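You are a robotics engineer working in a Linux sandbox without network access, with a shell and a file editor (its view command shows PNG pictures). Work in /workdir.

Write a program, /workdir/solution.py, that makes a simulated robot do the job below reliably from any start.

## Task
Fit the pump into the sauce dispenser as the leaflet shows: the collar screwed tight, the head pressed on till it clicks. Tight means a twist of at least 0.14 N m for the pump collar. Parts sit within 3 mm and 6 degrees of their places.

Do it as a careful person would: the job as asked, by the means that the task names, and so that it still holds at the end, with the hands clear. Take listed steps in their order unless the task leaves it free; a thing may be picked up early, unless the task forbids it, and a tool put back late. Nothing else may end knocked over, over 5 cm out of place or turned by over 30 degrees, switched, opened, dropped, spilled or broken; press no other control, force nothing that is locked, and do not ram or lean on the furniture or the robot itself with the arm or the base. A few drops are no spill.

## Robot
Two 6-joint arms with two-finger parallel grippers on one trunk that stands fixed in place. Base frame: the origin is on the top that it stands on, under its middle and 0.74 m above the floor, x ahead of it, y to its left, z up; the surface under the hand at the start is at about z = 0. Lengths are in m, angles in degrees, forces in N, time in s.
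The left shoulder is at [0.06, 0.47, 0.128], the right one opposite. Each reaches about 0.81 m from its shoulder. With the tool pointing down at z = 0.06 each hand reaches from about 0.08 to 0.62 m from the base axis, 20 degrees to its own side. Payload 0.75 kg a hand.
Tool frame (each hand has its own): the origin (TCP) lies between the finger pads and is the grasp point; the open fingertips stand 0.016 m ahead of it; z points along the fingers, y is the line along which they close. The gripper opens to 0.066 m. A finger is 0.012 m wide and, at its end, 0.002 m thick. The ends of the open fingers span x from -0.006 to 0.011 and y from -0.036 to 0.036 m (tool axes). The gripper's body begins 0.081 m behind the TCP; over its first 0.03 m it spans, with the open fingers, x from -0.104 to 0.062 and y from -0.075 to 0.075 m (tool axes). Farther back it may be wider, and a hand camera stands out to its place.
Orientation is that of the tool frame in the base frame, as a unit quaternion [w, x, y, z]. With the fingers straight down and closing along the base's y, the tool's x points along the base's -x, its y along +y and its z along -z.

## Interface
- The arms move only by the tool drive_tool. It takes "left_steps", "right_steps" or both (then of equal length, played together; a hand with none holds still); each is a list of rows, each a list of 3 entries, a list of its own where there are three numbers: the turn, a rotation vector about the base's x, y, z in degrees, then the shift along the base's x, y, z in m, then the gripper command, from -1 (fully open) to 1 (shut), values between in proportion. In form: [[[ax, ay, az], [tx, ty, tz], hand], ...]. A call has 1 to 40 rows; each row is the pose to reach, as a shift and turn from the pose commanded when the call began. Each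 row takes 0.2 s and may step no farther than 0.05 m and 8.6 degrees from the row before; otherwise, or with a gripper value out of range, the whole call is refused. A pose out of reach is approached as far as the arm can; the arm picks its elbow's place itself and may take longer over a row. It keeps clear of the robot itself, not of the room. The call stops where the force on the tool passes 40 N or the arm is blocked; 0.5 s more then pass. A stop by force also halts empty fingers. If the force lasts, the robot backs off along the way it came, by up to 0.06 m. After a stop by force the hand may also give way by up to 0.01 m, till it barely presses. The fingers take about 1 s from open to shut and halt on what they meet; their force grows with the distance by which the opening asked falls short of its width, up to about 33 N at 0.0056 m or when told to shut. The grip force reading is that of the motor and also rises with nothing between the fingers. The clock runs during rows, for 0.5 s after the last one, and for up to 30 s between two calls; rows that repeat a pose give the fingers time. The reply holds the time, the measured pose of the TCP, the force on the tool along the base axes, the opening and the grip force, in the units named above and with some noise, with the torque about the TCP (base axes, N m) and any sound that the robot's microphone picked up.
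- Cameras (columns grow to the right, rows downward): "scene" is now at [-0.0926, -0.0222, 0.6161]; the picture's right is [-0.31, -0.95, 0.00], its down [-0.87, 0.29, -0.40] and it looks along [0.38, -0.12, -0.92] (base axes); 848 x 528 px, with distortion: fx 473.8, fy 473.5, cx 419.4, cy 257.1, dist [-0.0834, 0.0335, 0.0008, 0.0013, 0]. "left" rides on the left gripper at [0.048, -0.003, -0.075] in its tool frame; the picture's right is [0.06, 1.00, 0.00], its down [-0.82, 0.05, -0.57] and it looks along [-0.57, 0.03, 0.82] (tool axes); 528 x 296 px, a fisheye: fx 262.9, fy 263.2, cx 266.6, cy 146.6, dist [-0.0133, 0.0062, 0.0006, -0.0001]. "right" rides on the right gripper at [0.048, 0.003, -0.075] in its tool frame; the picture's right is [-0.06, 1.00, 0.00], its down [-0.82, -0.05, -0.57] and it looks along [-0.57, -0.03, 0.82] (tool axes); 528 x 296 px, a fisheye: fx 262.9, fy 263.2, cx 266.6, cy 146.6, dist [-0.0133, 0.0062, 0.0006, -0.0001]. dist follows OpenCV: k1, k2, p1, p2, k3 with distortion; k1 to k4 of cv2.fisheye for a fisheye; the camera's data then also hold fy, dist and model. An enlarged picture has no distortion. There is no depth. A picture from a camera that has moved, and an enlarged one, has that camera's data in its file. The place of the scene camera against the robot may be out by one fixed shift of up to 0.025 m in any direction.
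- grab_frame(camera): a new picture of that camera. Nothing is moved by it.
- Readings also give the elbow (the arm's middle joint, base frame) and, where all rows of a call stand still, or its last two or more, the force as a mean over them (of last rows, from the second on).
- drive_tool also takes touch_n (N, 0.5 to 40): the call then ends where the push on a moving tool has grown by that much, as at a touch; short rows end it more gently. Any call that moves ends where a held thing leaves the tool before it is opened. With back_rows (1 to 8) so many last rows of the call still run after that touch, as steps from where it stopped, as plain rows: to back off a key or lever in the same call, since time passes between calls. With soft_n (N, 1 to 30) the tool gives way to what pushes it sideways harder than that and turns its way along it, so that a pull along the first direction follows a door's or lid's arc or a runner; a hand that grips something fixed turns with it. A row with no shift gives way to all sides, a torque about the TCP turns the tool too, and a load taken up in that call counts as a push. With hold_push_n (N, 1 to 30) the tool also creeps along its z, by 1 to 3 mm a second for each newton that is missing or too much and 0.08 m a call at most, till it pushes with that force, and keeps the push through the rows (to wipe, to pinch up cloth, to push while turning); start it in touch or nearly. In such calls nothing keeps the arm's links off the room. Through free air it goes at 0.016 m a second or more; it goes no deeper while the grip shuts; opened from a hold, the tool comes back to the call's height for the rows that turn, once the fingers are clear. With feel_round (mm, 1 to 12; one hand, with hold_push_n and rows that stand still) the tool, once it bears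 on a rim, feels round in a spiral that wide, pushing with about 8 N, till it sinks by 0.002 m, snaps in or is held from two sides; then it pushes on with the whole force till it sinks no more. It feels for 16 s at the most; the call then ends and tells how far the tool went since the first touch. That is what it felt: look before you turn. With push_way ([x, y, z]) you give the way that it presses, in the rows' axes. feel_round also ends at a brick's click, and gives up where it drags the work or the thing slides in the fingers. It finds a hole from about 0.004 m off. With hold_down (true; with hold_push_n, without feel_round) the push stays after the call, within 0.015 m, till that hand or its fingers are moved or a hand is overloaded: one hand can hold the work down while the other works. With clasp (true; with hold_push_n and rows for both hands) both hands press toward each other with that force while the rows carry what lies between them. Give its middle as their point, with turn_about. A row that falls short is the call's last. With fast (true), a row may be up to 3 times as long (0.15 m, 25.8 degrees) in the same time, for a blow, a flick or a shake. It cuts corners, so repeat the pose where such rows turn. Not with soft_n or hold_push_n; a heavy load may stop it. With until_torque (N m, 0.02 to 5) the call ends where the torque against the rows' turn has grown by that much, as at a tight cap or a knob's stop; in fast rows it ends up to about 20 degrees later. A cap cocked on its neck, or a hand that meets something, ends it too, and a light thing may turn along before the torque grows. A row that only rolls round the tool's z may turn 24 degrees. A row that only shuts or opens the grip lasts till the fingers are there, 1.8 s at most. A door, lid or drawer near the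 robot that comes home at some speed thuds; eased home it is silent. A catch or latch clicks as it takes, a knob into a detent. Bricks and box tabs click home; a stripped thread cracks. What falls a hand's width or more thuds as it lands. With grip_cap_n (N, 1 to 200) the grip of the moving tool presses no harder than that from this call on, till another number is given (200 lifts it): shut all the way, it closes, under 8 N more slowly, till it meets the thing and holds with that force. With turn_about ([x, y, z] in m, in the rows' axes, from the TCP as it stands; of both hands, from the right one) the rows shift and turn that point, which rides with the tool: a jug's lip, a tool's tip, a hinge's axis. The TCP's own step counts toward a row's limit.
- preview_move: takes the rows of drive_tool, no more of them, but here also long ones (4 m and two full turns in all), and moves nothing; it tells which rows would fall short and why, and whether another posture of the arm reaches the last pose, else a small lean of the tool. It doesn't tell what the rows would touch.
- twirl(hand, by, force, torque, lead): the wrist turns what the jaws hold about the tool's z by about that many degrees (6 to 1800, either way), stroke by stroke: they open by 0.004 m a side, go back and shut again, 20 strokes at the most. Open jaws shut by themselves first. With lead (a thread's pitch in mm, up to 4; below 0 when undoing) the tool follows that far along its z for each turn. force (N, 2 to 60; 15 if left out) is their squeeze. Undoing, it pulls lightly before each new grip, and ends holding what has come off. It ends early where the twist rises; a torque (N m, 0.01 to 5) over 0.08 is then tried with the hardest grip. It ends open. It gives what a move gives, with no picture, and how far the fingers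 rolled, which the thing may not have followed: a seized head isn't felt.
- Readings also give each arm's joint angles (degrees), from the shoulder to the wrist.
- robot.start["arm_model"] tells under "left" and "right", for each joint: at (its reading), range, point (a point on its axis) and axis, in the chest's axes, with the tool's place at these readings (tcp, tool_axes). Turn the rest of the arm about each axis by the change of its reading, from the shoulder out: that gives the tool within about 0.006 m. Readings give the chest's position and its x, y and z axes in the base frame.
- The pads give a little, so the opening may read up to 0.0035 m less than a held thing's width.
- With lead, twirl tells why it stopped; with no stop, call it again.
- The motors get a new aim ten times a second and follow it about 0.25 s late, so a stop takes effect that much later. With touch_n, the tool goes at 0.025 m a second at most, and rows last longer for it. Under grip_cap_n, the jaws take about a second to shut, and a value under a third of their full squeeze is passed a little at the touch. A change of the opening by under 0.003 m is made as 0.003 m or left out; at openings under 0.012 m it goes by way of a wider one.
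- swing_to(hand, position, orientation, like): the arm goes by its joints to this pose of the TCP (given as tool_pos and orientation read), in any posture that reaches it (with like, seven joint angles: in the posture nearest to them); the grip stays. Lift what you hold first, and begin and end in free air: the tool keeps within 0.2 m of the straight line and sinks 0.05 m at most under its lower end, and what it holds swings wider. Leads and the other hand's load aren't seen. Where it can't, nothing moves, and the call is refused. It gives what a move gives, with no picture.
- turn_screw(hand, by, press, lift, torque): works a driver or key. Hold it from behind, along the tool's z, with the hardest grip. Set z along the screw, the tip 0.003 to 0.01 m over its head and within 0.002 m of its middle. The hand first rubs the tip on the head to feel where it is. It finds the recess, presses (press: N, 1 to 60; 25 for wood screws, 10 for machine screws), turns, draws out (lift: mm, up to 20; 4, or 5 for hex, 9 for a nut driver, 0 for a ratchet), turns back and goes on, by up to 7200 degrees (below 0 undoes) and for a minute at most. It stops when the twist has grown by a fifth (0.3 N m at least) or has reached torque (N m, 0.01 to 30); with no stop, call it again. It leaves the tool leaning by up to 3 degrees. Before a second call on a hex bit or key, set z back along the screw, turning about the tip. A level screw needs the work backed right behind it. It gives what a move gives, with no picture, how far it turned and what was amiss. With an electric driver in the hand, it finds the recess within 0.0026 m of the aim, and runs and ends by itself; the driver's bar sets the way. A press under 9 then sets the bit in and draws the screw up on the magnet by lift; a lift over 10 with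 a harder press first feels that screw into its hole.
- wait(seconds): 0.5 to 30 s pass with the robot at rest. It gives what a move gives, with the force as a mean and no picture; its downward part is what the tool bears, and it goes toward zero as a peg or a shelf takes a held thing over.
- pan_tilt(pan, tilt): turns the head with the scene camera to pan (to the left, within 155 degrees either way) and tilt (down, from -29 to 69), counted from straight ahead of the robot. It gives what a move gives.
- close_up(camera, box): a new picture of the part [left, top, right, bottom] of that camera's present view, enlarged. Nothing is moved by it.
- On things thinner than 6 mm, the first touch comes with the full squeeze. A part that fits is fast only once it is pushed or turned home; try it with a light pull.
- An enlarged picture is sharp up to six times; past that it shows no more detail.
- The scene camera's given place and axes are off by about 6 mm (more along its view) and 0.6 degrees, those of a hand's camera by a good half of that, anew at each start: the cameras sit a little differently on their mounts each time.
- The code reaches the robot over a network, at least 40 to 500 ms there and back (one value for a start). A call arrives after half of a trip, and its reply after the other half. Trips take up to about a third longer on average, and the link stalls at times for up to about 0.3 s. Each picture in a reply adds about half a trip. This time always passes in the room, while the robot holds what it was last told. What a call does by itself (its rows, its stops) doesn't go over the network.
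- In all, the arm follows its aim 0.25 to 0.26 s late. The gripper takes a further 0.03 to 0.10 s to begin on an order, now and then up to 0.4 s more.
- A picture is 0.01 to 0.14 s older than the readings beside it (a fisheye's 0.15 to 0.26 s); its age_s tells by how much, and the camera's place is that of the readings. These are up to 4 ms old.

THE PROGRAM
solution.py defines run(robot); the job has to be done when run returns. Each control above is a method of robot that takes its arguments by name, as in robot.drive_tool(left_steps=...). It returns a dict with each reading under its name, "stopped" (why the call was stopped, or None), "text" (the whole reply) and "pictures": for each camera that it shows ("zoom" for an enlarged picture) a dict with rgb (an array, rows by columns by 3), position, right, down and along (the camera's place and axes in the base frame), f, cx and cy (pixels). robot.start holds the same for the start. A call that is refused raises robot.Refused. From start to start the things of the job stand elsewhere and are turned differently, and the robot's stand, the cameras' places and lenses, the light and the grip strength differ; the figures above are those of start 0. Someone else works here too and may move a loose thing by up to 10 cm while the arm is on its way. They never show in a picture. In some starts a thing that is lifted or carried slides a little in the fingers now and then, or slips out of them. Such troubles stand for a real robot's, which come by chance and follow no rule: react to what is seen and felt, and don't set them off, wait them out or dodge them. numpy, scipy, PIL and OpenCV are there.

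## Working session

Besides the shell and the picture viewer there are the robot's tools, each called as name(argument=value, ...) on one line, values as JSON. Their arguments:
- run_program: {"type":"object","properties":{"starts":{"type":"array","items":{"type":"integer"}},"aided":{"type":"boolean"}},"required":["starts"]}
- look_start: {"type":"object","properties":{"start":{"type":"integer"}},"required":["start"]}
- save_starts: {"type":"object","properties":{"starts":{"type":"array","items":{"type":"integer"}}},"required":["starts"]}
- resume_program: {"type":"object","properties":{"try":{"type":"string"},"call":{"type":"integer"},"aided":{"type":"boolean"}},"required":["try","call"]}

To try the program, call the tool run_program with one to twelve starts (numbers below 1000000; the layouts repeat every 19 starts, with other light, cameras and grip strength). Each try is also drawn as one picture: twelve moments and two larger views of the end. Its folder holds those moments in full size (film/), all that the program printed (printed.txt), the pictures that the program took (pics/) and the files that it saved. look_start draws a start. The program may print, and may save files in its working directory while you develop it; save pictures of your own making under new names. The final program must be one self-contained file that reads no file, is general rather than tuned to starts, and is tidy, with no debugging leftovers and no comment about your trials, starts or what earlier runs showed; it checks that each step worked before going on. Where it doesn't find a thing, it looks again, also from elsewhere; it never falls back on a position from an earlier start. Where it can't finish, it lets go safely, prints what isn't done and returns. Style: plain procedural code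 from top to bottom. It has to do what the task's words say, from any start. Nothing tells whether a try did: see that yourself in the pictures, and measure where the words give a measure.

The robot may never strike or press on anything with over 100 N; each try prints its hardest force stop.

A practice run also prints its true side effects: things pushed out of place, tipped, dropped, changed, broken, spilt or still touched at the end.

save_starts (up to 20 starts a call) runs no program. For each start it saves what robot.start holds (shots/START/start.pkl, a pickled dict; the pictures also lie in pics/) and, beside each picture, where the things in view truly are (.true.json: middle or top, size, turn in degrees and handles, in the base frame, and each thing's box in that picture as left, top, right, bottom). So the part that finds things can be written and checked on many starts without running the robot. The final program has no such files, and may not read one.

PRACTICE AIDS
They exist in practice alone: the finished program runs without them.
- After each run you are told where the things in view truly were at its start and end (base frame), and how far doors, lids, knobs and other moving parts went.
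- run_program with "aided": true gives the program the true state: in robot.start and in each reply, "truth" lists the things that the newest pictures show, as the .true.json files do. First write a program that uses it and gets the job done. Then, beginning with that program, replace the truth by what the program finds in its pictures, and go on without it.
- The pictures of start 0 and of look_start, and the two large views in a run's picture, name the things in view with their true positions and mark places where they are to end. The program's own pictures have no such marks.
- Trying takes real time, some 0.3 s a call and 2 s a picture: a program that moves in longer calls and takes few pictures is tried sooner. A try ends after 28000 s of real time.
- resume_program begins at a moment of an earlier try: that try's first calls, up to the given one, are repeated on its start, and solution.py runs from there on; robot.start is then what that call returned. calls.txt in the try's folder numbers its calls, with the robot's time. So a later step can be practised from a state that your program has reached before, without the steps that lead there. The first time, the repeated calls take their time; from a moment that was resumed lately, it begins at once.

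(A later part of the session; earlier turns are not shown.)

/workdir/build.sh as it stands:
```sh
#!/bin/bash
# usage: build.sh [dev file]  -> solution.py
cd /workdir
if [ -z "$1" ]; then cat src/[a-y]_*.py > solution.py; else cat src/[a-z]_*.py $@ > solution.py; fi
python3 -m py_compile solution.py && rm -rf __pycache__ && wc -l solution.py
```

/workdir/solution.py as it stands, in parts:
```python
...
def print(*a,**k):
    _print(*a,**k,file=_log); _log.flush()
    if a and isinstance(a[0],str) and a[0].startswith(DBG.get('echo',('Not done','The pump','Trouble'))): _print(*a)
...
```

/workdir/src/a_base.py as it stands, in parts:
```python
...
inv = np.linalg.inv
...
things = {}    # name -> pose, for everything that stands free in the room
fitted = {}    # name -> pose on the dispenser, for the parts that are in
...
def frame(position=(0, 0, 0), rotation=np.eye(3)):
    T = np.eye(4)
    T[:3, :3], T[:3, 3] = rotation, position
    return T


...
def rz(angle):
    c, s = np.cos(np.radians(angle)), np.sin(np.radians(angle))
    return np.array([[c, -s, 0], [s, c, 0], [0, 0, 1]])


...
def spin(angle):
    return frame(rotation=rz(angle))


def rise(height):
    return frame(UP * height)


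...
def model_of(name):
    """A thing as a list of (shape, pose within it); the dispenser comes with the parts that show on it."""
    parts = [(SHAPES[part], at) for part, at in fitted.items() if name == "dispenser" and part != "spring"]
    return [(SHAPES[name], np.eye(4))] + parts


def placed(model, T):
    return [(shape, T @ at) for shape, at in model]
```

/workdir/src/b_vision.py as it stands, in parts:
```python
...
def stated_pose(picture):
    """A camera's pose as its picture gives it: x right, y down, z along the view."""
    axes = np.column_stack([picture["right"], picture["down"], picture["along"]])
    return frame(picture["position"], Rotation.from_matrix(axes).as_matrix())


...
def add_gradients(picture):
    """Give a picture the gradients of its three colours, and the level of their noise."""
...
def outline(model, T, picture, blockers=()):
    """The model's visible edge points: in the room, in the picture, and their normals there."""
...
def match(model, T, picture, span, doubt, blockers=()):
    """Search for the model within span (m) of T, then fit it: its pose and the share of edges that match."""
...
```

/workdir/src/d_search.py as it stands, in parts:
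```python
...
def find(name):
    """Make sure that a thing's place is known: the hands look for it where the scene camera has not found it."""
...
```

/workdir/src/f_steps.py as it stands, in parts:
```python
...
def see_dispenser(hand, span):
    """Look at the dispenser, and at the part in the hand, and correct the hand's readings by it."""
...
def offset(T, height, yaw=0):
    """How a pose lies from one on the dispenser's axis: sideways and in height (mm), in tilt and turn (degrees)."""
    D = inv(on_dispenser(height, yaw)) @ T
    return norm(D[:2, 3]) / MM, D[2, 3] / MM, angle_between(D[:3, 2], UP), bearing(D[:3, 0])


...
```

```bash
cd /workdir && python3 -m dev.re2 049; python3 -m dev.re13 049 2>&1 | tail; for r in runs/049_*; do echo -n "$r: "; grep "< roll" $r/log.txt | tail -8 | sed -E "s/.*\['[a-z]+', ([0-9.]+)\].* tw (-?[0-9.]+) w [0-9.]+\/([0-9]+).*/\1:\2(\3)/" | tr '\n' ' '; echo; done
```

```text
049_start123 ba:-1.7 sp:1.0 pl:-0.6 co:-1.7 | snaps 1 | trouble 0 | ['end real=1472 calls 382 t 679.7']
049_start124 ba:-0.2 sp:-1.4 pl:0.1 co:-3.1 | snaps 1 | trouble 0 | ['end real=1242 calls 376 t 539.2']
049_start125 ba:0.3 sp:-1.1 pl:-2.6 co:-0.4 | snaps 1 | trouble 0 | ['end real=1210 calls 349 t 542.4']
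049_start126 ba:-1.6 sp:-1.7 pl:-0.7 co:-0.5 | snaps 1 | trouble 0 | ['end real=1380 calls 362 t 649.1']
049_start127 ba:-1.6 sp:-3.0 pl:-2.7 co:-1.5 | snaps 1 | trouble 0 | ['end real=1215 calls 368 t 540.5']
049_start128 ba:-0.1 sp:1.4 pl:-0.0 co:-0.5 | snaps 1 | trouble 1 | ['end real=1265 calls 369 t 554.4']
049_start129 ba:-0.7 sp:-0.8 pl:-3.0 co:-3.1 | snaps 1 | trouble 1 | ['end real=1413 calls 392 t 614.0']
049_start130 ba:-0.0 sp:-0.7 pl:-2.1 co:1.1 | snaps 1 | trouble 0 | ['end real=1408 calls 370 t 626.9']
049_start131 ba:0.3 sp:1.1 pl:-1.6 co:0.2 | snaps 1 | trouble 1 | ['end real=1284 calls 373 t 559.4']
049_start132 ba:-1.2 sp:-0.3 pl:0.2 co:-1.2 | snaps 1 | trouble 0 | ['end real=1393 calls 372 t 635.4']
049_start133 ba:1.3 sp:-2.9 pl:-2.5 co:-0.2 | snaps 1 | trouble 1 | ['end real=1221 calls 356 t 544.2']
049_start134 ba:-0.8 sp:0.3 pl:0.5 co:0.3 | snaps 1 | trouble 0 | ['end real=1315 calls 390 t 590.6']
049_start128 ['head 82mm during fit_head []']
049_start129 ["collar 52mm during fit_part ['collar']"]
049_start131 ["collar 57mm during fit_part ['collar']"]
049_start133 ["collar 83mm during fit_part ['collar']"]
runs/049_start123: 3:0.066(0) 1.5:0.179(10) 1.5:0.312(10) 1.5:0.272(10) 1.5:0.269(11) 1.5:0.307(11) 1.5:0.241(11) 1.5:0.344(16) 
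runs/049_start124: 3:0.021(0) 3:0.037(0) 3:0.007(0) 3:0.031(0) 3:-0.007(0) 1.5:0.235(10) 1.5:0.298(10) 
runs/049_start125: 3:-0.009(0) 3:0.005(0) 3:0.004(0) 3:0.032(0) 3:0.027(0) 1.5:0.163(9) 1.5:0.232(10) 1.5:0.289(10) 
runs/049_start126: 3:0.057(0) 3:-0.010(0) 3:0.005(0) 3:-0.036(0) 3:0.032(0) 1.5:0.257(10) 1.5:0.286(10) 1.5:0.338(10) 
runs/049_start127: 3:0.041(0) 3:-0.018(0) 3:0.012(0) 3:0.028(0) 1.5:0.185(10) 1.5:0.281(10) 1.5:0.250(10) 1.5:0.289(10) 
runs/049_start128: 1.5:0.183(10) 1.5:0.260(9) 1.5:0.122(10) 1.5:0.220(9) 1.5:0.241(10) 1.5:0.260(9) 1.5:0.262(17) 1.5:0.302(15) 
runs/049_start129: 3:0.009(0) 3:0.023(0) 3:0.018(0) 3:0.035(0) 3:0.068(0) 1.5:0.156(10) 1.5:0.251(10) 1.5:0.328(11) 
runs/049_start130: 3:0.013(0) 3:0.033(0) 1.5:0.196(10) 1.5:0.239(10) 1.5:0.263(10) 1.5:0.243(10) 1.5:0.228(10) 1.5:0.299(10) 
runs/049_start131: 3:-0.010(0) 3:0.027(0) 3:0.032(0) 3:-0.022(0) 3:0.023(0) 1.5:0.247(10) 1.5:0.266(10) 1.5:0.304(10) 
runs/049_start132: 3:0.034(0) 3:0.019(0) 3:0.022(0) 1.5:0.183(9) 1.5:0.270(10) 1.5:0.262(10) 1.5:0.280(10) 1.5:0.327(10) 
runs/049_start133: 3:0.038(0) 3:0.014(0) 3:0.010(0) 3:0.052(0) 3:0.055(0) 1.5:0.219(10) 1.5:0.350(10) 
runs/049_start134: 3:-0.001(0) 3:-0.023(0) 3:-0.016(0) 3:0.014(0) 3:0.004(0) 1.5:0.215(10) 1.5:0.257(10) 1.5:0.285(10) 
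```

View /workdir/runs/049_start133/film.png

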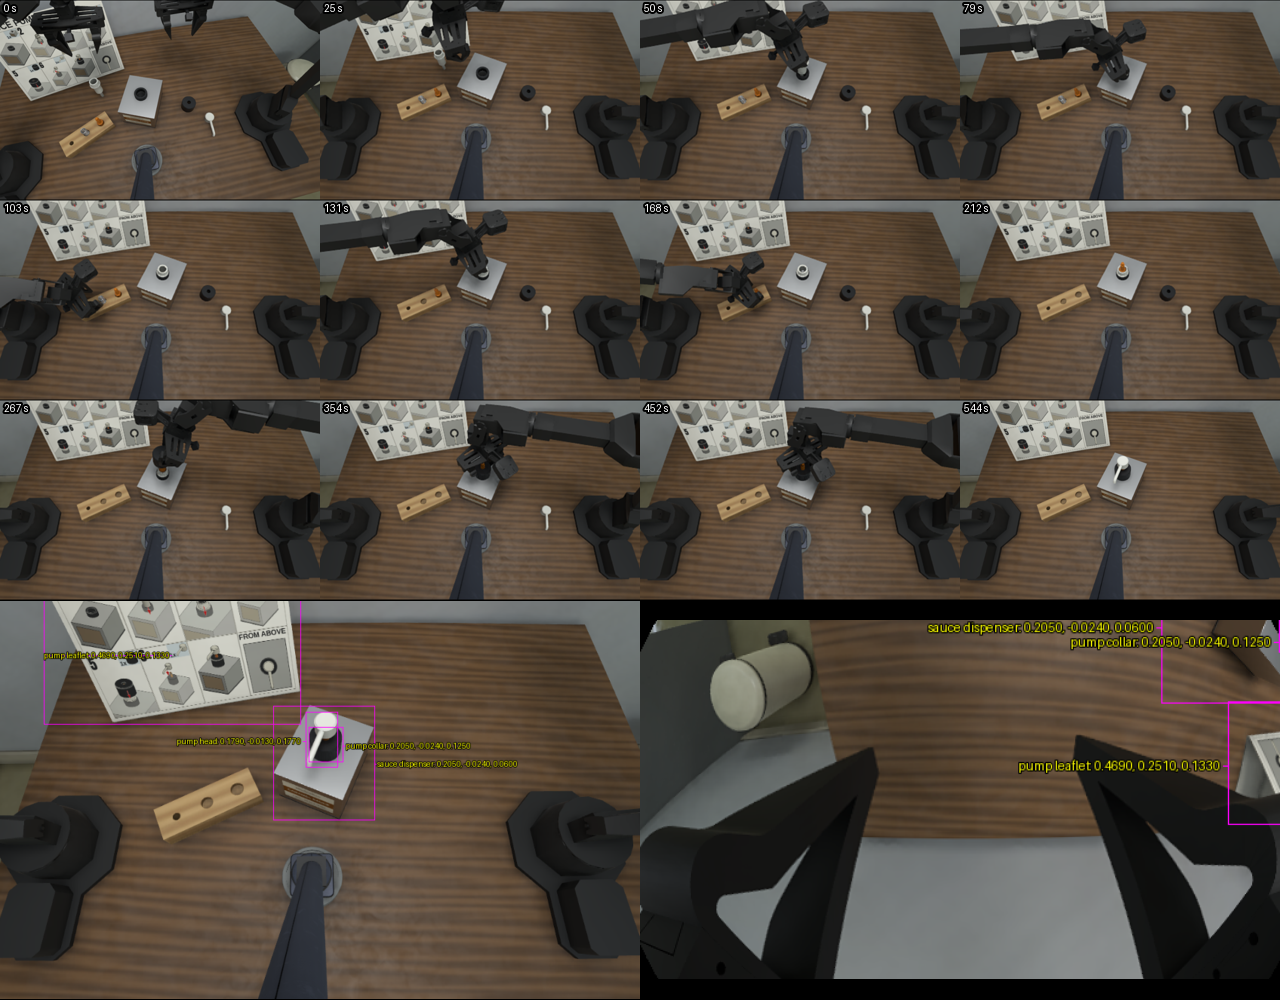

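```bash
cd /workdir && cp -r src bak/src_6 && ./build.sh && cp solution.py bak/solution_050.py && awk 'length>120' solution.py | wc -l; grep -n "open(\|pickle\|truth\|DBG\|import \|print(" solution.py; grep -n -i "#.*\(start\|trial\|run \|tried\)" solution.py; python3 - <<'E'
import ast
t=ast.parse(open('/workdir/solution.py').read())
defs=[n.name for n in t.body if isinstance(n,ast.FunctionDef)]
consts=[x.id for n in t.body if isinstance(n,ast.Assign) for tt in n.targets for x in ast.walk(tt) if isinstance(x,ast.Name)]
used={n.id for n in ast.walk(t) if isinstance(n,ast.Name) and isinstance(n.ctx,ast.Load)}
print('unused',[d for d in defs+consts if d not in used],'dups',{d for d in defs if defs.count(d)>1})
E
```

```text
1602 solution.py
0
10:from itertools import product
12:import cv2
13:import numpy as np
14:from scipy.spatial.transform import Rotation
1569:            print(f"Trouble: {trouble}.")
1600:        print("Not done: " + ", ".join(left_over) + ".")
1602:        print("The pump is fitted: the collar is tight and the head has clicked on.")
unused ['run'] dups set()
```

run_program(starts=[135,136,137,138,139,140,141,1005,20011,300017,456789,999983])

```text
start 135: the program ran to its end; ended at 532 s after 332 calls; force stops 0; side effects: none; picture: runs/050_start135/film.png
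truly, at the start (base frame, m): sauce dispenser middle [0.156, -0.06, 0.06], turned 52.0 degrees; pump barrel middle [0.027, 0.114, 0.056], turned 105.0 degrees; pump spring middle [0.243, 0.188, 0.046], turned -92.0 degrees; pump plunger middle [0.241, 0.128, 0.055], turned -92.0 degrees; pump collar middle [0.34, -0.136, 0.019], turned 126.0 degrees; pump head middle [0.119, -0.252, 0.012], turned 74.0 degrees; pump leaflet middle [0.424, 0.28, 0.133], turned -98.0 degrees; pump parts block middle [0.243, 0.188, 0.018], turned -92.0 degrees
truly, at the end (base frame, m): sauce dispenser middle [0.156, -0.06, 0.06], turned 52.0 degrees; pump spring middle [0.157, -0.06, 0.096], turned -90.0 degrees; pump plunger middle [0.156, -0.061, 0.145], turned -70.0 degrees; pump collar middle [0.156, -0.06, 0.125], turned 143.0 degrees; pump head middle [0.178, -0.078, 0.177], turned 51.0 degrees; pump leaflet middle [0.424, 0.28, 0.133], turned -98.0 degrees; pump parts block middle [0.243, 0.188, 0.018], turned -93.0 degrees
The pump is fitted: the collar is tight and the head has clicked on.

start 136: the program ran to its end; ended at 620 s after 374 calls; force stops 0; side effects: none; picture: runs/050_start136/film.png
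truly, at the start (base frame, m): sauce dispenser middle [0.2, -0.08, 0.06], turned 157.0 degrees; pump barrel middle [0.296, 0.26, 0.056], turned 175.0 degrees; pump spring middle [0.309, 0.144, 0.046], turned -66.0 degrees; pump plunger middle [0.333, 0.089, 0.055], turned -66.0 degrees; pump collar middle [0.345, -0.256, 0.019], turned 42.0 degrees; pump head middle [0.356, -0.387, 0.012], turned -18.0 degrees; pump parts block middle [0.309, 0.144, 0.018], turned -66.0 degrees; pump leaflet middle [0.529, 0.182, 0.133], turned -98.0 degrees
truly, at the end (base frame, m): sauce dispenser middle [0.2, -0.08, 0.06], turned 157.0 degrees; pump barrel middle [0.201, -0.081, 0.084], turned 152.0 degrees; pump spring middle [0.202, -0.08, 0.096], turned -143.0 degrees; pump plunger middle [0.2, -0.081, 0.145], turned -68.0 degrees; pump collar middle [0.2, -0.08, 0.125], turned 19.0 degrees; pump head middle [0.212, -0.056, 0.176], turned 155.0 degrees; pump leaflet middle [0.529, 0.182, 0.133], turned -98.0 degrees
The pump is fitted: the collar is tight and the head has clicked on.

start 137: the program ran to its end; ended at 587 s after 367 calls; force stops 0; side effects: none; picture: runs/050_start137/film.png
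truly, at the start (base frame, m): sauce dispenser middle [0.322, -0.124, 0.06], turned -54.0 degrees; pump barrel middle [0.147, -0.048, 0.056], turned -130.0 degrees; pump spring middle [0.292, 0.213, 0.046], turned -84.0 degrees; pump plunger middle [0.299, 0.153, 0.055], turned -84.0 degrees; pump collar middle [0.163, -0.137, 0.019], turned 80.0 degrees; pump head middle [0.349, -0.313, 0.012], turned 90.0 degrees; pump parts block middle [0.292, 0.213, 0.018], turned -84.0 degrees; pump leaflet middle [0.517, 0.218, 0.133], turned -90.0 degrees
truly, at the end (base frame, m): sauce dispenser middle [0.322, -0.124, 0.06], turned -54.0 degrees; pump barrel middle [0.322, -0.123, 0.084], turned -151.0 degrees; pump spring middle [0.323, -0.123, 0.096], turned -69.0 degrees; pump plunger middle [0.321, -0.124, 0.145], turned -98.0 degrees; pump collar middle [0.322, -0.124, 0.125], turned 114.0 degrees; pump head middle [0.298, -0.139, 0.177], turned -56.0 degrees; pump parts block middle [0.292, 0.213, 0.018], turned -84.0 degrees; pump leaflet middle [0.517, 0.218, 0.133], turned -90.0 degrees
The pump is fitted: the collar is tight and the head has clicked on.

start 138: the program ran to its end; ended at 652 s after 388 calls; force stops 0; side effects: none; picture: runs/050_start138/film.png
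truly, at the start (base frame, m): sauce dispenser middle [0.224, -0.083, 0.06], turned 137.0 degrees; pump barrel middle [-0.096, 0.036, 0.056], turned 48.0 degrees; pump spring middle [0.11, 0.141, 0.046], turned -103.0 degrees; pump plunger middle [0.097, 0.082, 0.055], turned -103.0 degrees; pump collar middle [0.045, -0.269, 0.019], turned -178.0 degrees; pump head middle [-0.078, -0.105, 0.012], turned -152.0 degrees; pump leaflet middle [0.379, 0.275, 0.133], turned -96.0 degrees
truly, at the end (base frame, m): sauce dispenser middle [0.224, -0.083, 0.06], turned 137.0 degrees; pump plunger middle [0.224, -0.083, 0.145], turned -85.0 degrees; pump collar middle [0.224, -0.083, 0.125], turned 160.0 degrees; pump head middle [0.243, -0.063, 0.177], turned 136.0 degrees; pump leaflet middle [0.379, 0.275, 0.133], turned -96.0 degrees
Trouble: the head has been moved.
The pump is fitted: the collar is tight and the head has clicked on.

start 139: the program ran to its end; ended at 644 s after 341 calls; force stops 0; side effects: none; picture: runs/050_start139/film.png
truly, at the start (base frame, m): sauce dispenser middle [0.147, -0.078, 0.06], turned 164.0 degrees; pump barrel middle [0.151, 0.108, 0.056], turned 114.0 degrees; pump spring middle [0.074, 0.164, 0.046], turned -91.0 degrees; pump plunger middle [0.073, 0.104, 0.055], turned -91.0 degrees; pump collar middle [0.236, -0.221, 0.019], turned 71.0 degrees; pump head middle [0.03, -0.247, 0.012], turned -139.0 degrees; pump leaflet middle [0.387, 0.207, 0.133], turned -89.0 degrees
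truly, at the end (base frame, m): sauce dispenser middle [0.147, -0.078, 0.06], turned 164.0 degrees; pump barrel middle [0.147, -0.079, 0.084], turned 115.0 degrees; pump spring middle [0.147, -0.078, 0.096], turned -87.0 degrees; pump plunger middle [0.147, -0.079, 0.145], turned -92.0 degrees; pump collar middle [0.147, -0.078, 0.125], turned 42.0 degrees; pump head middle [0.155, -0.052, 0.177], turned 164.0 degrees; pump leaflet middle [0.387, 0.207, 0.133], turned -89.0 degrees
The pump is fitted: the collar is tight and the head has clicked on.

start 140: the program ran to its end; ended at 733 s after 418 calls; force stops 0; side effects: none; picture: runs/050_start140/film.png
truly, at the start (base frame, m): sauce dispenser middle [0.367, 0.036, 0.06], turned -7.0 degrees; pump barrel middle [0.187, 0.454, 0.056], turned -32.0 degrees; pump spring middle [0.298, 0.238, 0.046], turned -93.0 degrees; pump plunger middle [0.295, 0.178, 0.055], turned -93.0 degrees; pump collar middle [0.536, -0.205, 0.019], turned -54.0 degrees; pump head middle [0.273, -0.135, 0.012], turned -119.0 degrees; pump parts block middle [0.298, 0.238, 0.018], turned -93.0 degrees; pump leaflet middle [0.58, 0.299, 0.133], turned -84.0 degrees
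truly, at the end (base frame, m): sauce dispenser middle [0.367, 0.036, 0.06], turned -7.0 degrees; pump barrel middle [0.367, 0.036, 0.084], turned 152.0 degrees; pump spring middle [0.366, 0.037, 0.096], turned -122.0 degrees; pump plunger middle [0.367, 0.036, 0.145], turned -111.0 degrees; pump collar middle [0.367, 0.036, 0.125], turned -15.0 degrees; pump head middle [0.364, 0.009, 0.177], turned -6.0 degrees; pump parts block middle [0.298, 0.239, 0.018], turned -92.0 degrees; pump leaflet middle [0.58, 0.299, 0.133], turned -84.0 degrees
The pump is fitted: the collar is tight and the head has clicked on.

start 141: the program ran to its end; ended at 687 s after 404 calls; force stops 0; side effects: none; picture: runs/050_start141/film.png
truly, at the start (base frame, m): sauce dispenser middle [0.355, 0.019, 0.06], turned 6.0 degrees; pump barrel middle [0.378, 0.216, 0.056], turned 52.0 degrees; pump spring middle [0.189, 0.153, 0.046], turned -80.0 degrees; pump plunger middle [0.199, 0.094, 0.055], turned -80.0 degrees; pump collar middle [0.236, -0.172, 0.019], turned -11.0 degrees; pump head middle [0.512, -0.186, 0.012], turned 76.0 degrees; pump parts block middle [0.189, 0.153, 0.018], turned -80.0 degrees; pump leaflet middle [0.556, 0.186, 0.133], turned -95.0 degrees
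truly, at the end (base frame, m): sauce dispenser middle [0.355, 0.019, 0.06], turned 6.0 degrees; pump barrel middle [0.355, 0.019, 0.084], turned 46.0 degrees; pump spring middle [0.354, 0.019, 0.096], turned -111.0 degrees; pump plunger middle [0.355, 0.019, 0.145], turned -77.0 degrees; pump collar middle [0.355, 0.019, 0.125], turned 0.0 degrees; pump head middle [0.352, -0.009, 0.177], turned -5.0 degrees
Trouble: the collar is not where it was.
The pump is fitted: the collar is tight and the head has clicked on.

start 1005: the program ran to its end; ended at 758 s after 387 calls; force stops 0; side effects: none; picture: runs/050_start1005/film.png
truly, at the start (base frame, m): sauce dispenser middle [0.273, -0.053, 0.06], turned 76.0 degrees; pump barrel middle [0.26, 0.201, 0.056], turned 154.0 degrees; pump spring middle [0.132, 0.172, 0.046], turned -59.0 degrees; pump plunger middle [0.163, 0.121, 0.055], turned -59.0 degrees; pump collar middle [0.078, -0.145, 0.019], turned -14.0 degrees; pump head middle [0.268, -0.263, 0.012], turned -28.0 degrees; pump leaflet middle [0.467, 0.26, 0.133], turned -86.0 degrees; pump parts block middle [0.132, 0.172, 0.018], turned -59.0 degrees
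truly, at the end (base frame, m): sauce dispenser middle [0.273, -0.053, 0.06], turned 76.0 degrees; pump barrel middle [0.273, -0.053, 0.084], turned 156.0 degrees; pump spring middle [0.274, -0.054, 0.096], turned -76.0 degrees; pump plunger middle [0.273, -0.053, 0.145], turned -87.0 degrees; pump collar middle [0.273, -0.053, 0.125], turned -12.0 degrees; pump head middle [0.3, -0.06, 0.177], turned 75.0 degrees; pump leaflet middle [0.467, 0.26, 0.133], turned -86.0 degrees
The pump is fitted: the collar is tight and the head has clicked on.

start 20011: the program ran to its end; ended at 578 s after 379 calls; force stops 0; side effects: none; picture: runs/050_start20011/film.png
truly, at the start (base frame, m): sauce dispenser middle [0.322, -0.124, 0.06], turned -54.0 degrees; pump barrel middle [0.147, -0.048, 0.056], turned -130.0 degrees; pump spring middle [0.292, 0.213, 0.046], turned -84.0 degrees; pump plunger middle [0.299, 0.153, 0.055], turned -84.0 degrees; pump collar middle [0.163, -0.137, 0.019], turned 80.0 degrees; pump head middle [0.349, -0.313, 0.012], turned 90.0 degrees; pump parts block middle [0.292, 0.213, 0.018], turned -84.0 degrees; pump leaflet middle [0.517, 0.217, 0.133], turned -90.0 degrees
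truly, at the end (base frame, m): sauce dispenser middle [0.322, -0.124, 0.06], turned -54.0 degrees; pump barrel middle [0.322, -0.124, 0.084], turned -152.0 degrees; pump spring middle [0.32, -0.125, 0.096], turned -66.0 degrees; pump plunger middle [0.321, -0.124, 0.145], turned -85.0 degrees; pump collar middle [0.322, -0.124, 0.125], turned 108.0 degrees; pump head middle [0.298, -0.138, 0.177], turned -58.0 degrees; pump parts block middle [0.292, 0.214, 0.018], turned -83.0 degrees; pump leaflet middle [0.517, 0.217, 0.133], turned -90.0 degrees
The pump is fitted: the collar is tight and the head has clicked on.

start 300017: the program ran to its end; ended at 743 s after 458 calls; force stops 0; side effects: none; picture: runs/050_start300017/film.png
truly, at the start (base frame, m): sauce dispenser middle [0.367, 0.036, 0.06], turned -7.0 degrees; pump barrel middle [0.187, 0.454, 0.056], turned -32.0 degrees; pump spring middle [0.298, 0.238, 0.046], turned -93.0 degrees; pump plunger middle [0.295, 0.178, 0.055], turned -93.0 degrees; pump collar middle [0.536, -0.205, 0.019], turned -54.0 degrees; pump head middle [0.273, -0.135, 0.012], turned -119.0 degrees; pump parts block middle [0.298, 0.238, 0.018], turned -93.0 degrees; pump leaflet middle [0.58, 0.299, 0.133], turned -84.0 degrees
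truly, at the end (base frame, m): sauce dispenser middle [0.358, 0.033, 0.06], turned -14.0 degrees; pump barrel middle [0.358, 0.032, 0.084], turned 152.0 degrees; pump spring middle [0.359, 0.031, 0.096], turned -92.0 degrees; pump plunger middle [0.358, 0.032, 0.145], turned -118.0 degrees; pump collar middle [0.358, 0.033, 0.125], turned -29.0 degrees; pump head middle [0.352, 0.005, 0.177], turned -12.0 degrees; pump parts block middle [0.298, 0.238, 0.018], turned -93.0 degrees; pump leaflet middle [0.58, 0.299, 0.133], turned -84.0 degrees
The pump is fitted: the collar is tight and the head has clicked on.

start 456789: the program ran to its end; ended at 538 s after 367 calls; force stops 0; side effects: none; picture: runs/050_start456789/film.png
truly, at the start (base frame, m): sauce dispenser middle [0.227, -0.015, 0.06], turned 89.0 degrees; pump barrel middle [0.099, 0.305, 0.056], turned -109.0 degrees; pump spring middle [0.146, 0.204, 0.046], turned -73.0 degrees; pump plunger middle [0.163, 0.146, 0.055], turned -73.0 degrees; pump collar middle [0.433, -0.099, 0.019], turned 45.0 degrees; pump head middle [0.152, -0.208, 0.012], turned -10.0 degrees; pump leaflet middle [0.395, 0.337, 0.133], turned -99.0 degrees; pump parts block middle [0.146, 0.204, 0.018], turned -73.0 degrees
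truly, at the end (base frame, m): sauce dispenser middle [0.227, -0.015, 0.06], turned 89.0 degrees; pump barrel middle [0.227, -0.016, 0.084], turned -111.0 degrees; pump spring middle [0.228, -0.017, 0.096], turned -35.0 degrees; pump plunger middle [0.227, -0.016, 0.145], turned -46.0 degrees; pump collar middle [0.227, -0.015, 0.125], turned 65.0 degrees; pump head middle [0.255, -0.016, 0.177], turned 88.0 degrees; pump leaflet middle [0.395, 0.337, 0.133], turned -99.0 degrees
The pump is fitted: the collar is tight and the head has clicked on.

start 999983: the program ran to its end; ended at 727 s after 417 calls; force stops 0; side effects: none; picture: runs/050_start999983/film.png
truly, at the start (base frame, m): sauce dispenser middle [0.396, -0.06, 0.06], turned -170.0 degrees; pump barrel middle [0.223, -0.021, 0.056], turned -135.0 degrees; pump spring middle [0.347, 0.191, 0.046], turned -68.0 degrees; pump plunger middle [0.369, 0.136, 0.055], turned -68.0 degrees; pump collar middle [0.533, -0.12, 0.019], turned 170.0 degrees; pump head middle [0.245, -0.405, 0.012], turned -56.0 degrees; pump parts block middle [0.347, 0.191, 0.018], turned -68.0 degrees; pump leaflet middle [0.577, 0.265, 0.133], turned -91.0 degrees
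truly, at the end (base frame, m): sauce dispenser middle [0.398, -0.061, 0.06], turned -171.0 degrees; pump barrel middle [0.397, -0.061, 0.084], turned -171.0 degrees; pump spring middle [0.397, -0.062, 0.096], turned -158.0 degrees; pump plunger middle [0.397, -0.061, 0.145], turned -111.0 degrees; pump collar middle [0.398, -0.061, 0.125], turned 118.0 degrees; pump head middle [0.392, -0.034, 0.177], turned -170.0 degrees; pump leaflet middle [0.577, 0.265, 0.133], turned -91.0 degrees
Trouble: the collar is not where it was.
The pump is fitted: the collar is tight and the head has clicked on.
```

```bash
cd /workdir && ls runs/050_start141 runs/050_start141/film; ls runs/050_start141/pics | tail -40 | tr '\n' ' '; tail -70 runs/050_start141/calls.txt | tr '\n' ';'
```

```text
runs/050_start141:
calls.txt
film
film.png
pics
printed.txt
solution.py

runs/050_start141/film:
00_0s.png
01_27s.png
02_62s.png
03_85s.png
04_125s.png
05_155s.png
06_223s.png
07_280s.png
08_390s.png
09_487s.png
10_635s.png
11_687s.png
372_zoom.json 372_zoom.png 389_zoom.json 389_zoom.png 390_zoom.json 390_zoom.png 392_zoom.json 392_zoom.png 393_zoom.json 393_zoom.png 394_zoom.json 394_zoom.png 395_zoom.json 395_zoom.png 396_zoom.json 396_zoom.png 397_zoom.json 397_zoom.png 400_zoom.json 400_zoom.png 401_zoom.json 401_zoom.png 405_zoom.json 405_zoom.png 412_zoom.json 412_zoom.png 417_zoom.json 417_zoom.png 422_zoom.json 422_zoom.png 425_zoom.json 425_zoom.png 431_zoom.json 431_zoom.png 434_zoom.json 434_zoom.png 452_zoom.json 452_zoom.png 453_zoom.json 453_zoom.png 335 573.4 s drive_tool;336 574.8 s drive_tool;337 575.9 s drive_tool;338 577.3 s drive_tool;339 578.7 s drive_tool;340 580.6 s drive_tool;341 582.5 s drive_tool;342 582.8 s close_up;343 585.7 s close_up;344 591.1 s drive_tool;345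 591.3 s close_up;346 591.7 s close_up;347 592.4 s close_up;348 594.1 s close_up;349 595.1 s close_up;350 596.0 s close_up;351 600.9 s drive_tool;352 601.1 s close_up;353 603.0 s close_up;354 604.9 s preview_move;355 606.1 s drive_tool;356 608.8 s drive_tool;357 609.1 s close_up;358 611.5 s drive_tool;359 612.7 s drive_tool;360 613.9 s drive_tool;361 615.0 s drive_tool;362 616.1 s drive_tool;363 617.3 s drive_tool;364 617.6 s close_up;365 619.7 s drive_tool;366 620.9 s drive_tool;367 622.1 s drive_tool;368 623.3 s drive_tool;369 623.5 s close_up;370 625.8 s drive_tool;371 627.6 s drive_tool;372 628.7 s drive_tool;373 629.9 s drive_tool;374 630.1 s close_up;375 634.9 s drive_tool;376 635.2 s close_up;377 639.4 s drive_tool;378 640.5 s drive_tool;379 641.7 s drive_tool;380 642.9 s drive_tool;381 644.0 s drive_tool;382 644.3 s close_up;383 648.4 s drive_tool;384 649.6 s drive_tool;385 649.8 s close_up;386 654.0 s drive_tool;387 655.5 s drive_tool;388 657.2 s drive_tool;389 658.7 s drive_tool;390 660.3 s drive_tool;391 661.9 s drive_tool;392 663.5 s drive_tool;393 665.0 s drive_tool;394 666.6 s drive_tool;395 668.1 s drive_tool;396 669.9 s drive_tool;397 671.7 s drive_tool;398 673.4 s drive_tool;399 674.8 s drive_tool;400 676.8 s drive_tool;401 678.3 s drive_tool;402 678.6 s close_up;403 681.9 s close_up;404 687.1 s drive_tool;
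```

View /workdir/runs/050_start141/film.png

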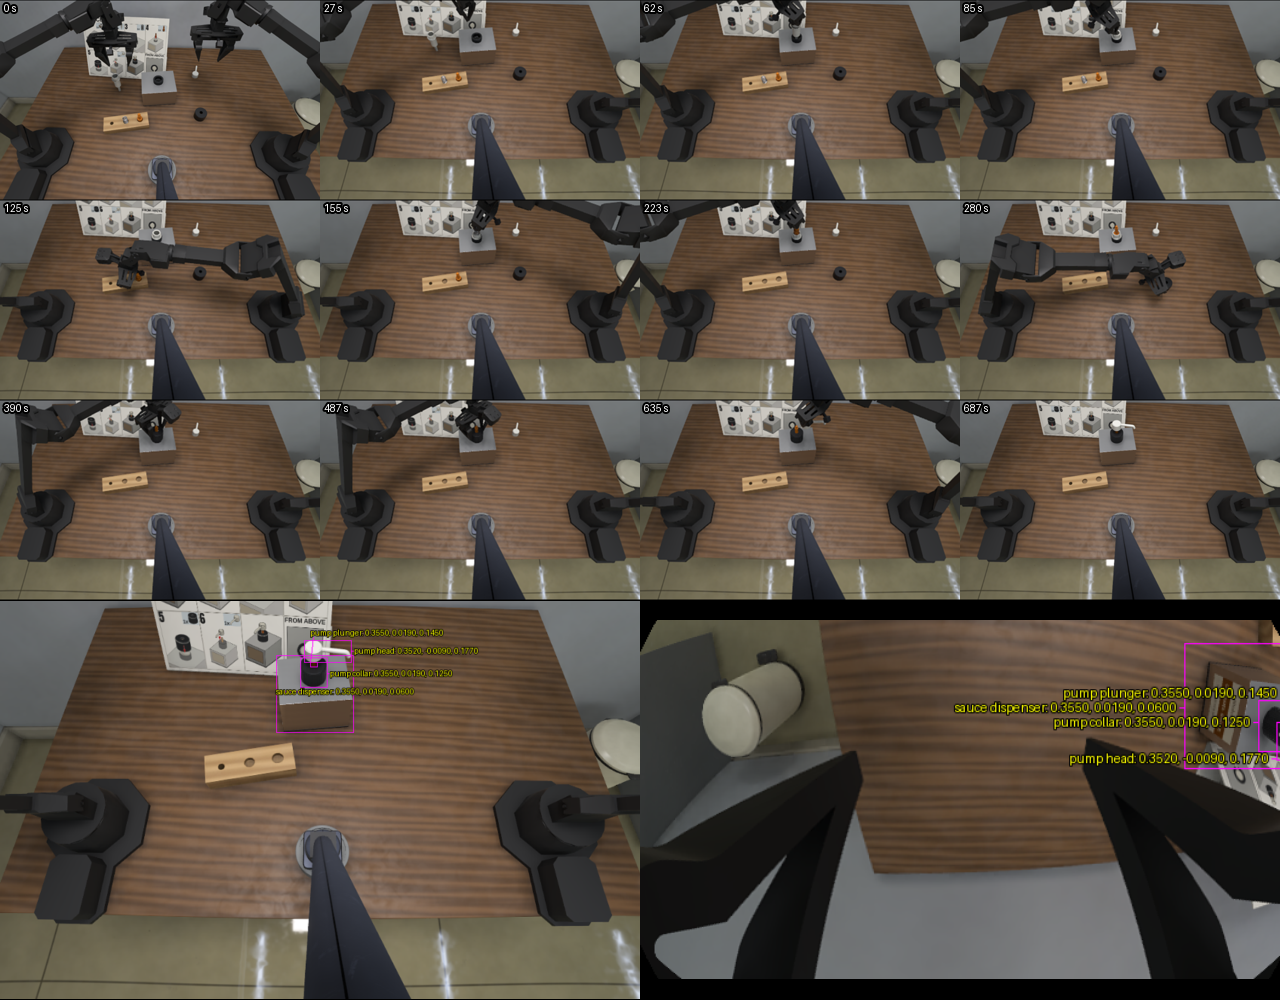

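```bash
cd /workdir && python3 - <<'E'
from PIL import Image
ims=[Image.open(f'runs/050_start141/pics/{n}_zoom.png') for n in (422,425,431,434,452,453)]
print([i.size for i in ims])
W,H=500,380
m=Image.new('RGB',(3*W,2*H))
for k,i in enumerate(ims):
    i=i.copy(); i.thumbnail((W,H)); m.paste(i,((k%3)*W,(k//3)*H))
m.save('pics/m.png')
E
```

```text
[(528, 528), (528, 528), (528, 528), (528, 528), (528, 528), (528, 528)]
```

View /workdir/pics/m.png

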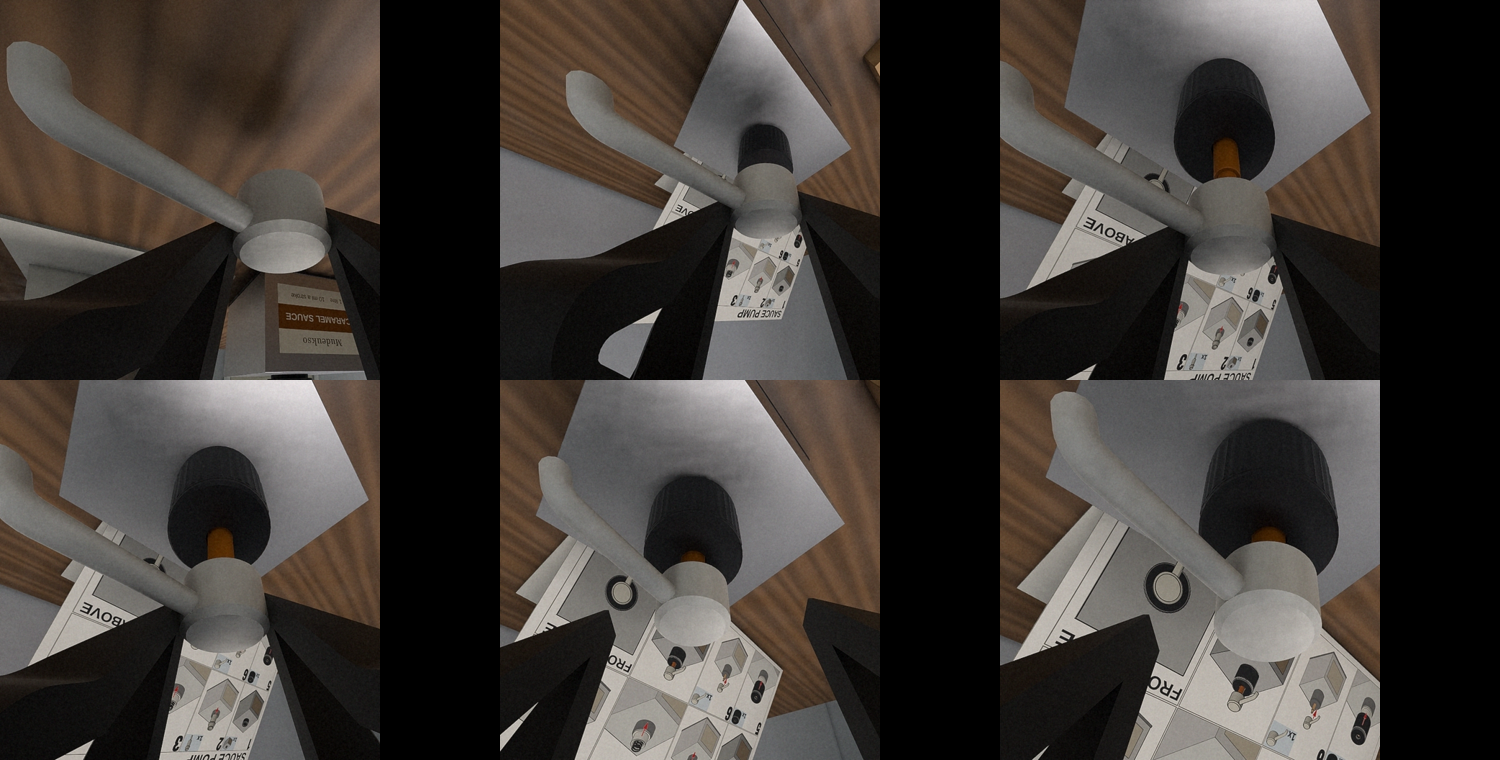

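```bash
cd /workdir && cat > dev/re16.py <<'E'
import pickle,glob,sys,re,json,numpy as np
from PIL import Image
exec(''.join(open(f).read() for f in sorted(glob.glob('src/[a-y]_*.py'))))
def load(run,n):
    j=json.load(open(f'runs/{run}/pics/{n}_zoom.json')); p=dict(j,rgb=np.array(Image.open(f'runs/{run}/pics/{n}_zoom.png').convert('RGB')))
    p['T']=stated_pose(p); return add_gradients(p)
things['dispenser']=frame([0.355,0.019,0],rz(6)); fitted.update(barrel=rise(.028),plunger=rise(.116),collar=rise(.1057))
p=load('050_start141',452); D=things['dispenser']
seen,q=match(model_of('dispenser'),D,p,0.03,(15,15,4,4)); print('disp',q)
E=D@inv(seen)
p=load('050_start141',453); p['T']=E@p['T']
around=placed(model_of('dispenser'),D)
for yaw in range(-24,25,4):
    s,q=match(model_of('head'),D@rise(.1645)@spin(yaw),p,0.006,(1,6,1.5,8),around); print(yaw,'%.2f'%q,np.round(offset(s,164.5),1))
E
python3 dev/re16.py
cat > dev/re17.py <<'E'
import re,glob,sys
for f in sorted(sum((glob.glob(f'runs/{p}_*/log.txt') for p in sys.argv[1:]),[])):
    s=open(f).read(); i=s.rfind("> press")
    if i<0: continue
    i=s.find("> press")
    pre=re.findall(r"< see_dispenser.*?yaw (-?[\d.]+)",s[:i])[-1]
    g=re.findall(r"< best_grip \['head'\] (.*)",s[:i])[-1]
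    post=re.findall(r"head q ([\d.]+).*\n  < see_part \['\w+', 'head'\] \('rel.*?yaw (-?[\d.]+)",s[i:])
    print(f[5:-8],pre,post,len(re.findall('< bear_down',s[i:])),g[:14])
E
python3 dev/re17.py 045 049
```

```text
disp 0.285797839705448
-24 0.42 [  0.3   0.9   0.3 -22.8]
-20 0.43 [  0.3   0.8   0.2 -20.4]
-16 0.53 [ 0.3  0.9  0.2 -9.6]
-12 0.53 [ 0.3  0.9  0.3 -9.6]
-8 0.53 [ 0.3  0.9  0.3 -9.6]
-4 0.53 [ 0.3  0.9  0.3 -9.6]
0 0.52 [ 0.3  0.8  0.2 -8.9]
4 0.47 [0.3 0.9 0.2 6.6]
8 0.47 [0.3 0.9 0.2 6.6]
12 0.47 [0.3 0.9 0.2 6.6]
16 0.45 [ 0.3  0.8  0.2 17.5]
20 0.45 [ 0.3  0.8  0.2 20.3]
24 0.46 [ 0.3  0.8  0.2 20.4]
045_start111 -0.1 [('0.71', '0.3')] 9 ('right', 24, 
045_start112 -0.3 [('0.65', '-0.3')] 12 ('right', 12, 
045_start113 -0.5 [('0.64', '-0.1')] 11 ('right', 12, 
045_start114 -0.2 [('0.64', '-0.3')] 12 ('right', 12, 
045_start115 0.3 [('0.53', '-0.1')] 15 ('right', 24, 
045_start116 -0.3 [('0.64', '-1.3')] 11 ('right', 12, 
045_start117 0.1 [('0.71', '-0.9')] 12 ('right', 12, 
045_start118 -0.0 [('0.75', '-1.0')] 12 ('right', 24, 
045_start119 0.3 [('0.65', '0.7')] 12 ('right', 12, 
045_start120 0.0 [('0.60', '0.3')] 12 ('right', 12, 
045_start121 -0.2 [('0.70', '0.2')] 17 ('right', 32, 
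045_start122 1.1 [('0.64', '-5.1'), ('0.68', '0.1')] 14 ('right', 24, 
049_start123 0.1 [('0.79', '0.2')] 11 ('right', 24, 
049_start124 -0.1 [('0.73', '-0.1')] 13 ('right', 12, 
049_start125 0.1 [('0.72', '0.6')] 12 ('right', 12, 
049_start126 0.1 [('0.71', '0.9')] 9 ('right', 24, 
049_start127 0.0 [('0.69', '0.1')] 12 ('right', 12, 
049_start128 0.2 [('0.71', '0.2')] 12 ('right', 12, 
049_start129 -0.1 [('0.65', '-0.3')] 13 ('right', 12, 
049_start130 0.3 [('0.62', '0.2')] 10 ('right', 0, [
049_start131 0.0 [('0.64', '-0.3')] 13 ('right', 12, 
049_start132 0.2 [('0.65', '0.1')] 12 ('right', 12, 
049_start133 -0.1 [('0.77', '0.6')] 13 ('right', 12, 
049_start134 -0.7 [('0.68', '-1.1')] 14 ('right', 24, 
```

```bash
cd /workdir && cat >> dev/re16.py <<'E'
def draw(p,model,T,bl=()):
    im=p['rgb'].copy(); _,px,_=outline(model,T,p,bl)
    for x,y in px: cv2.circle(im,(int(round(x)),int(round(y))),0,(255,0,0),-1)
    return im
ims=[]
p=load('050_start141',452)
best=max((match(model_of('dispenser'),D@frame([dx,dy,0],rz(a)),p,0.02,(15,15,4,4)) for a in(-5,0,5) for dx in (-.01,.01) for dy in (-.01,.01)),key=lambda f:f[1]); print('disp best',best[1],offset(best[0],0))
E=D@inv(best[0]); ims.append(draw(p,model_of('dispenser'),best[0]))
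p=load('050_start141',453); p['T']=E@p['T']
for yaw in range(-24,25,4):
    s,q=match(model_of('head'),D@rise(.1645)@spin(yaw),p,0.006,(1,6,1.5,8),around); print(yaw,'%.2f'%q,np.round(offset(s,164.5),1))
    if yaw in(-12,0): ims.append(draw(p,model_of('head'),s,around))
Image.fromarray(np.hstack(ims)).save('pics/m.png')
E
python3 dev/re16.py | tail -14
```

```text
disp best 0.28635088268016873 (np.float64(5.411984551390798), np.float64(10.662468424599448), np.float64(2.4885939492937967), np.float64(-0.9475554062920757))
-24 0.42 [  0.3   0.8   0.2 -23.4]
-20 0.43 [  0.3   0.8   0.2 -20.4]
-16 0.53 [ 0.3  0.9  0.2 -9.6]
-12 0.53 [ 0.3  0.9  0.3 -9.6]
-8 0.53 [ 0.3  0.9  0.3 -9.6]
-4 0.53 [ 0.3  0.9  0.3 -9.6]
0 0.52 [ 0.4  0.8  0.2 -8.9]
4 0.47 [0.3 0.9 0.2 6.6]
8 0.47 [0.3 0.9 0.2 6.6]
12 0.47 [0.3 0.9 0.3 6.7]
16 0.45 [ 0.3  0.8  0.2 14.6]
20 0.45 [ 0.3  0.8  0.2 20.3]
24 0.46 [ 0.4  0.8  0.2 20.4]
```

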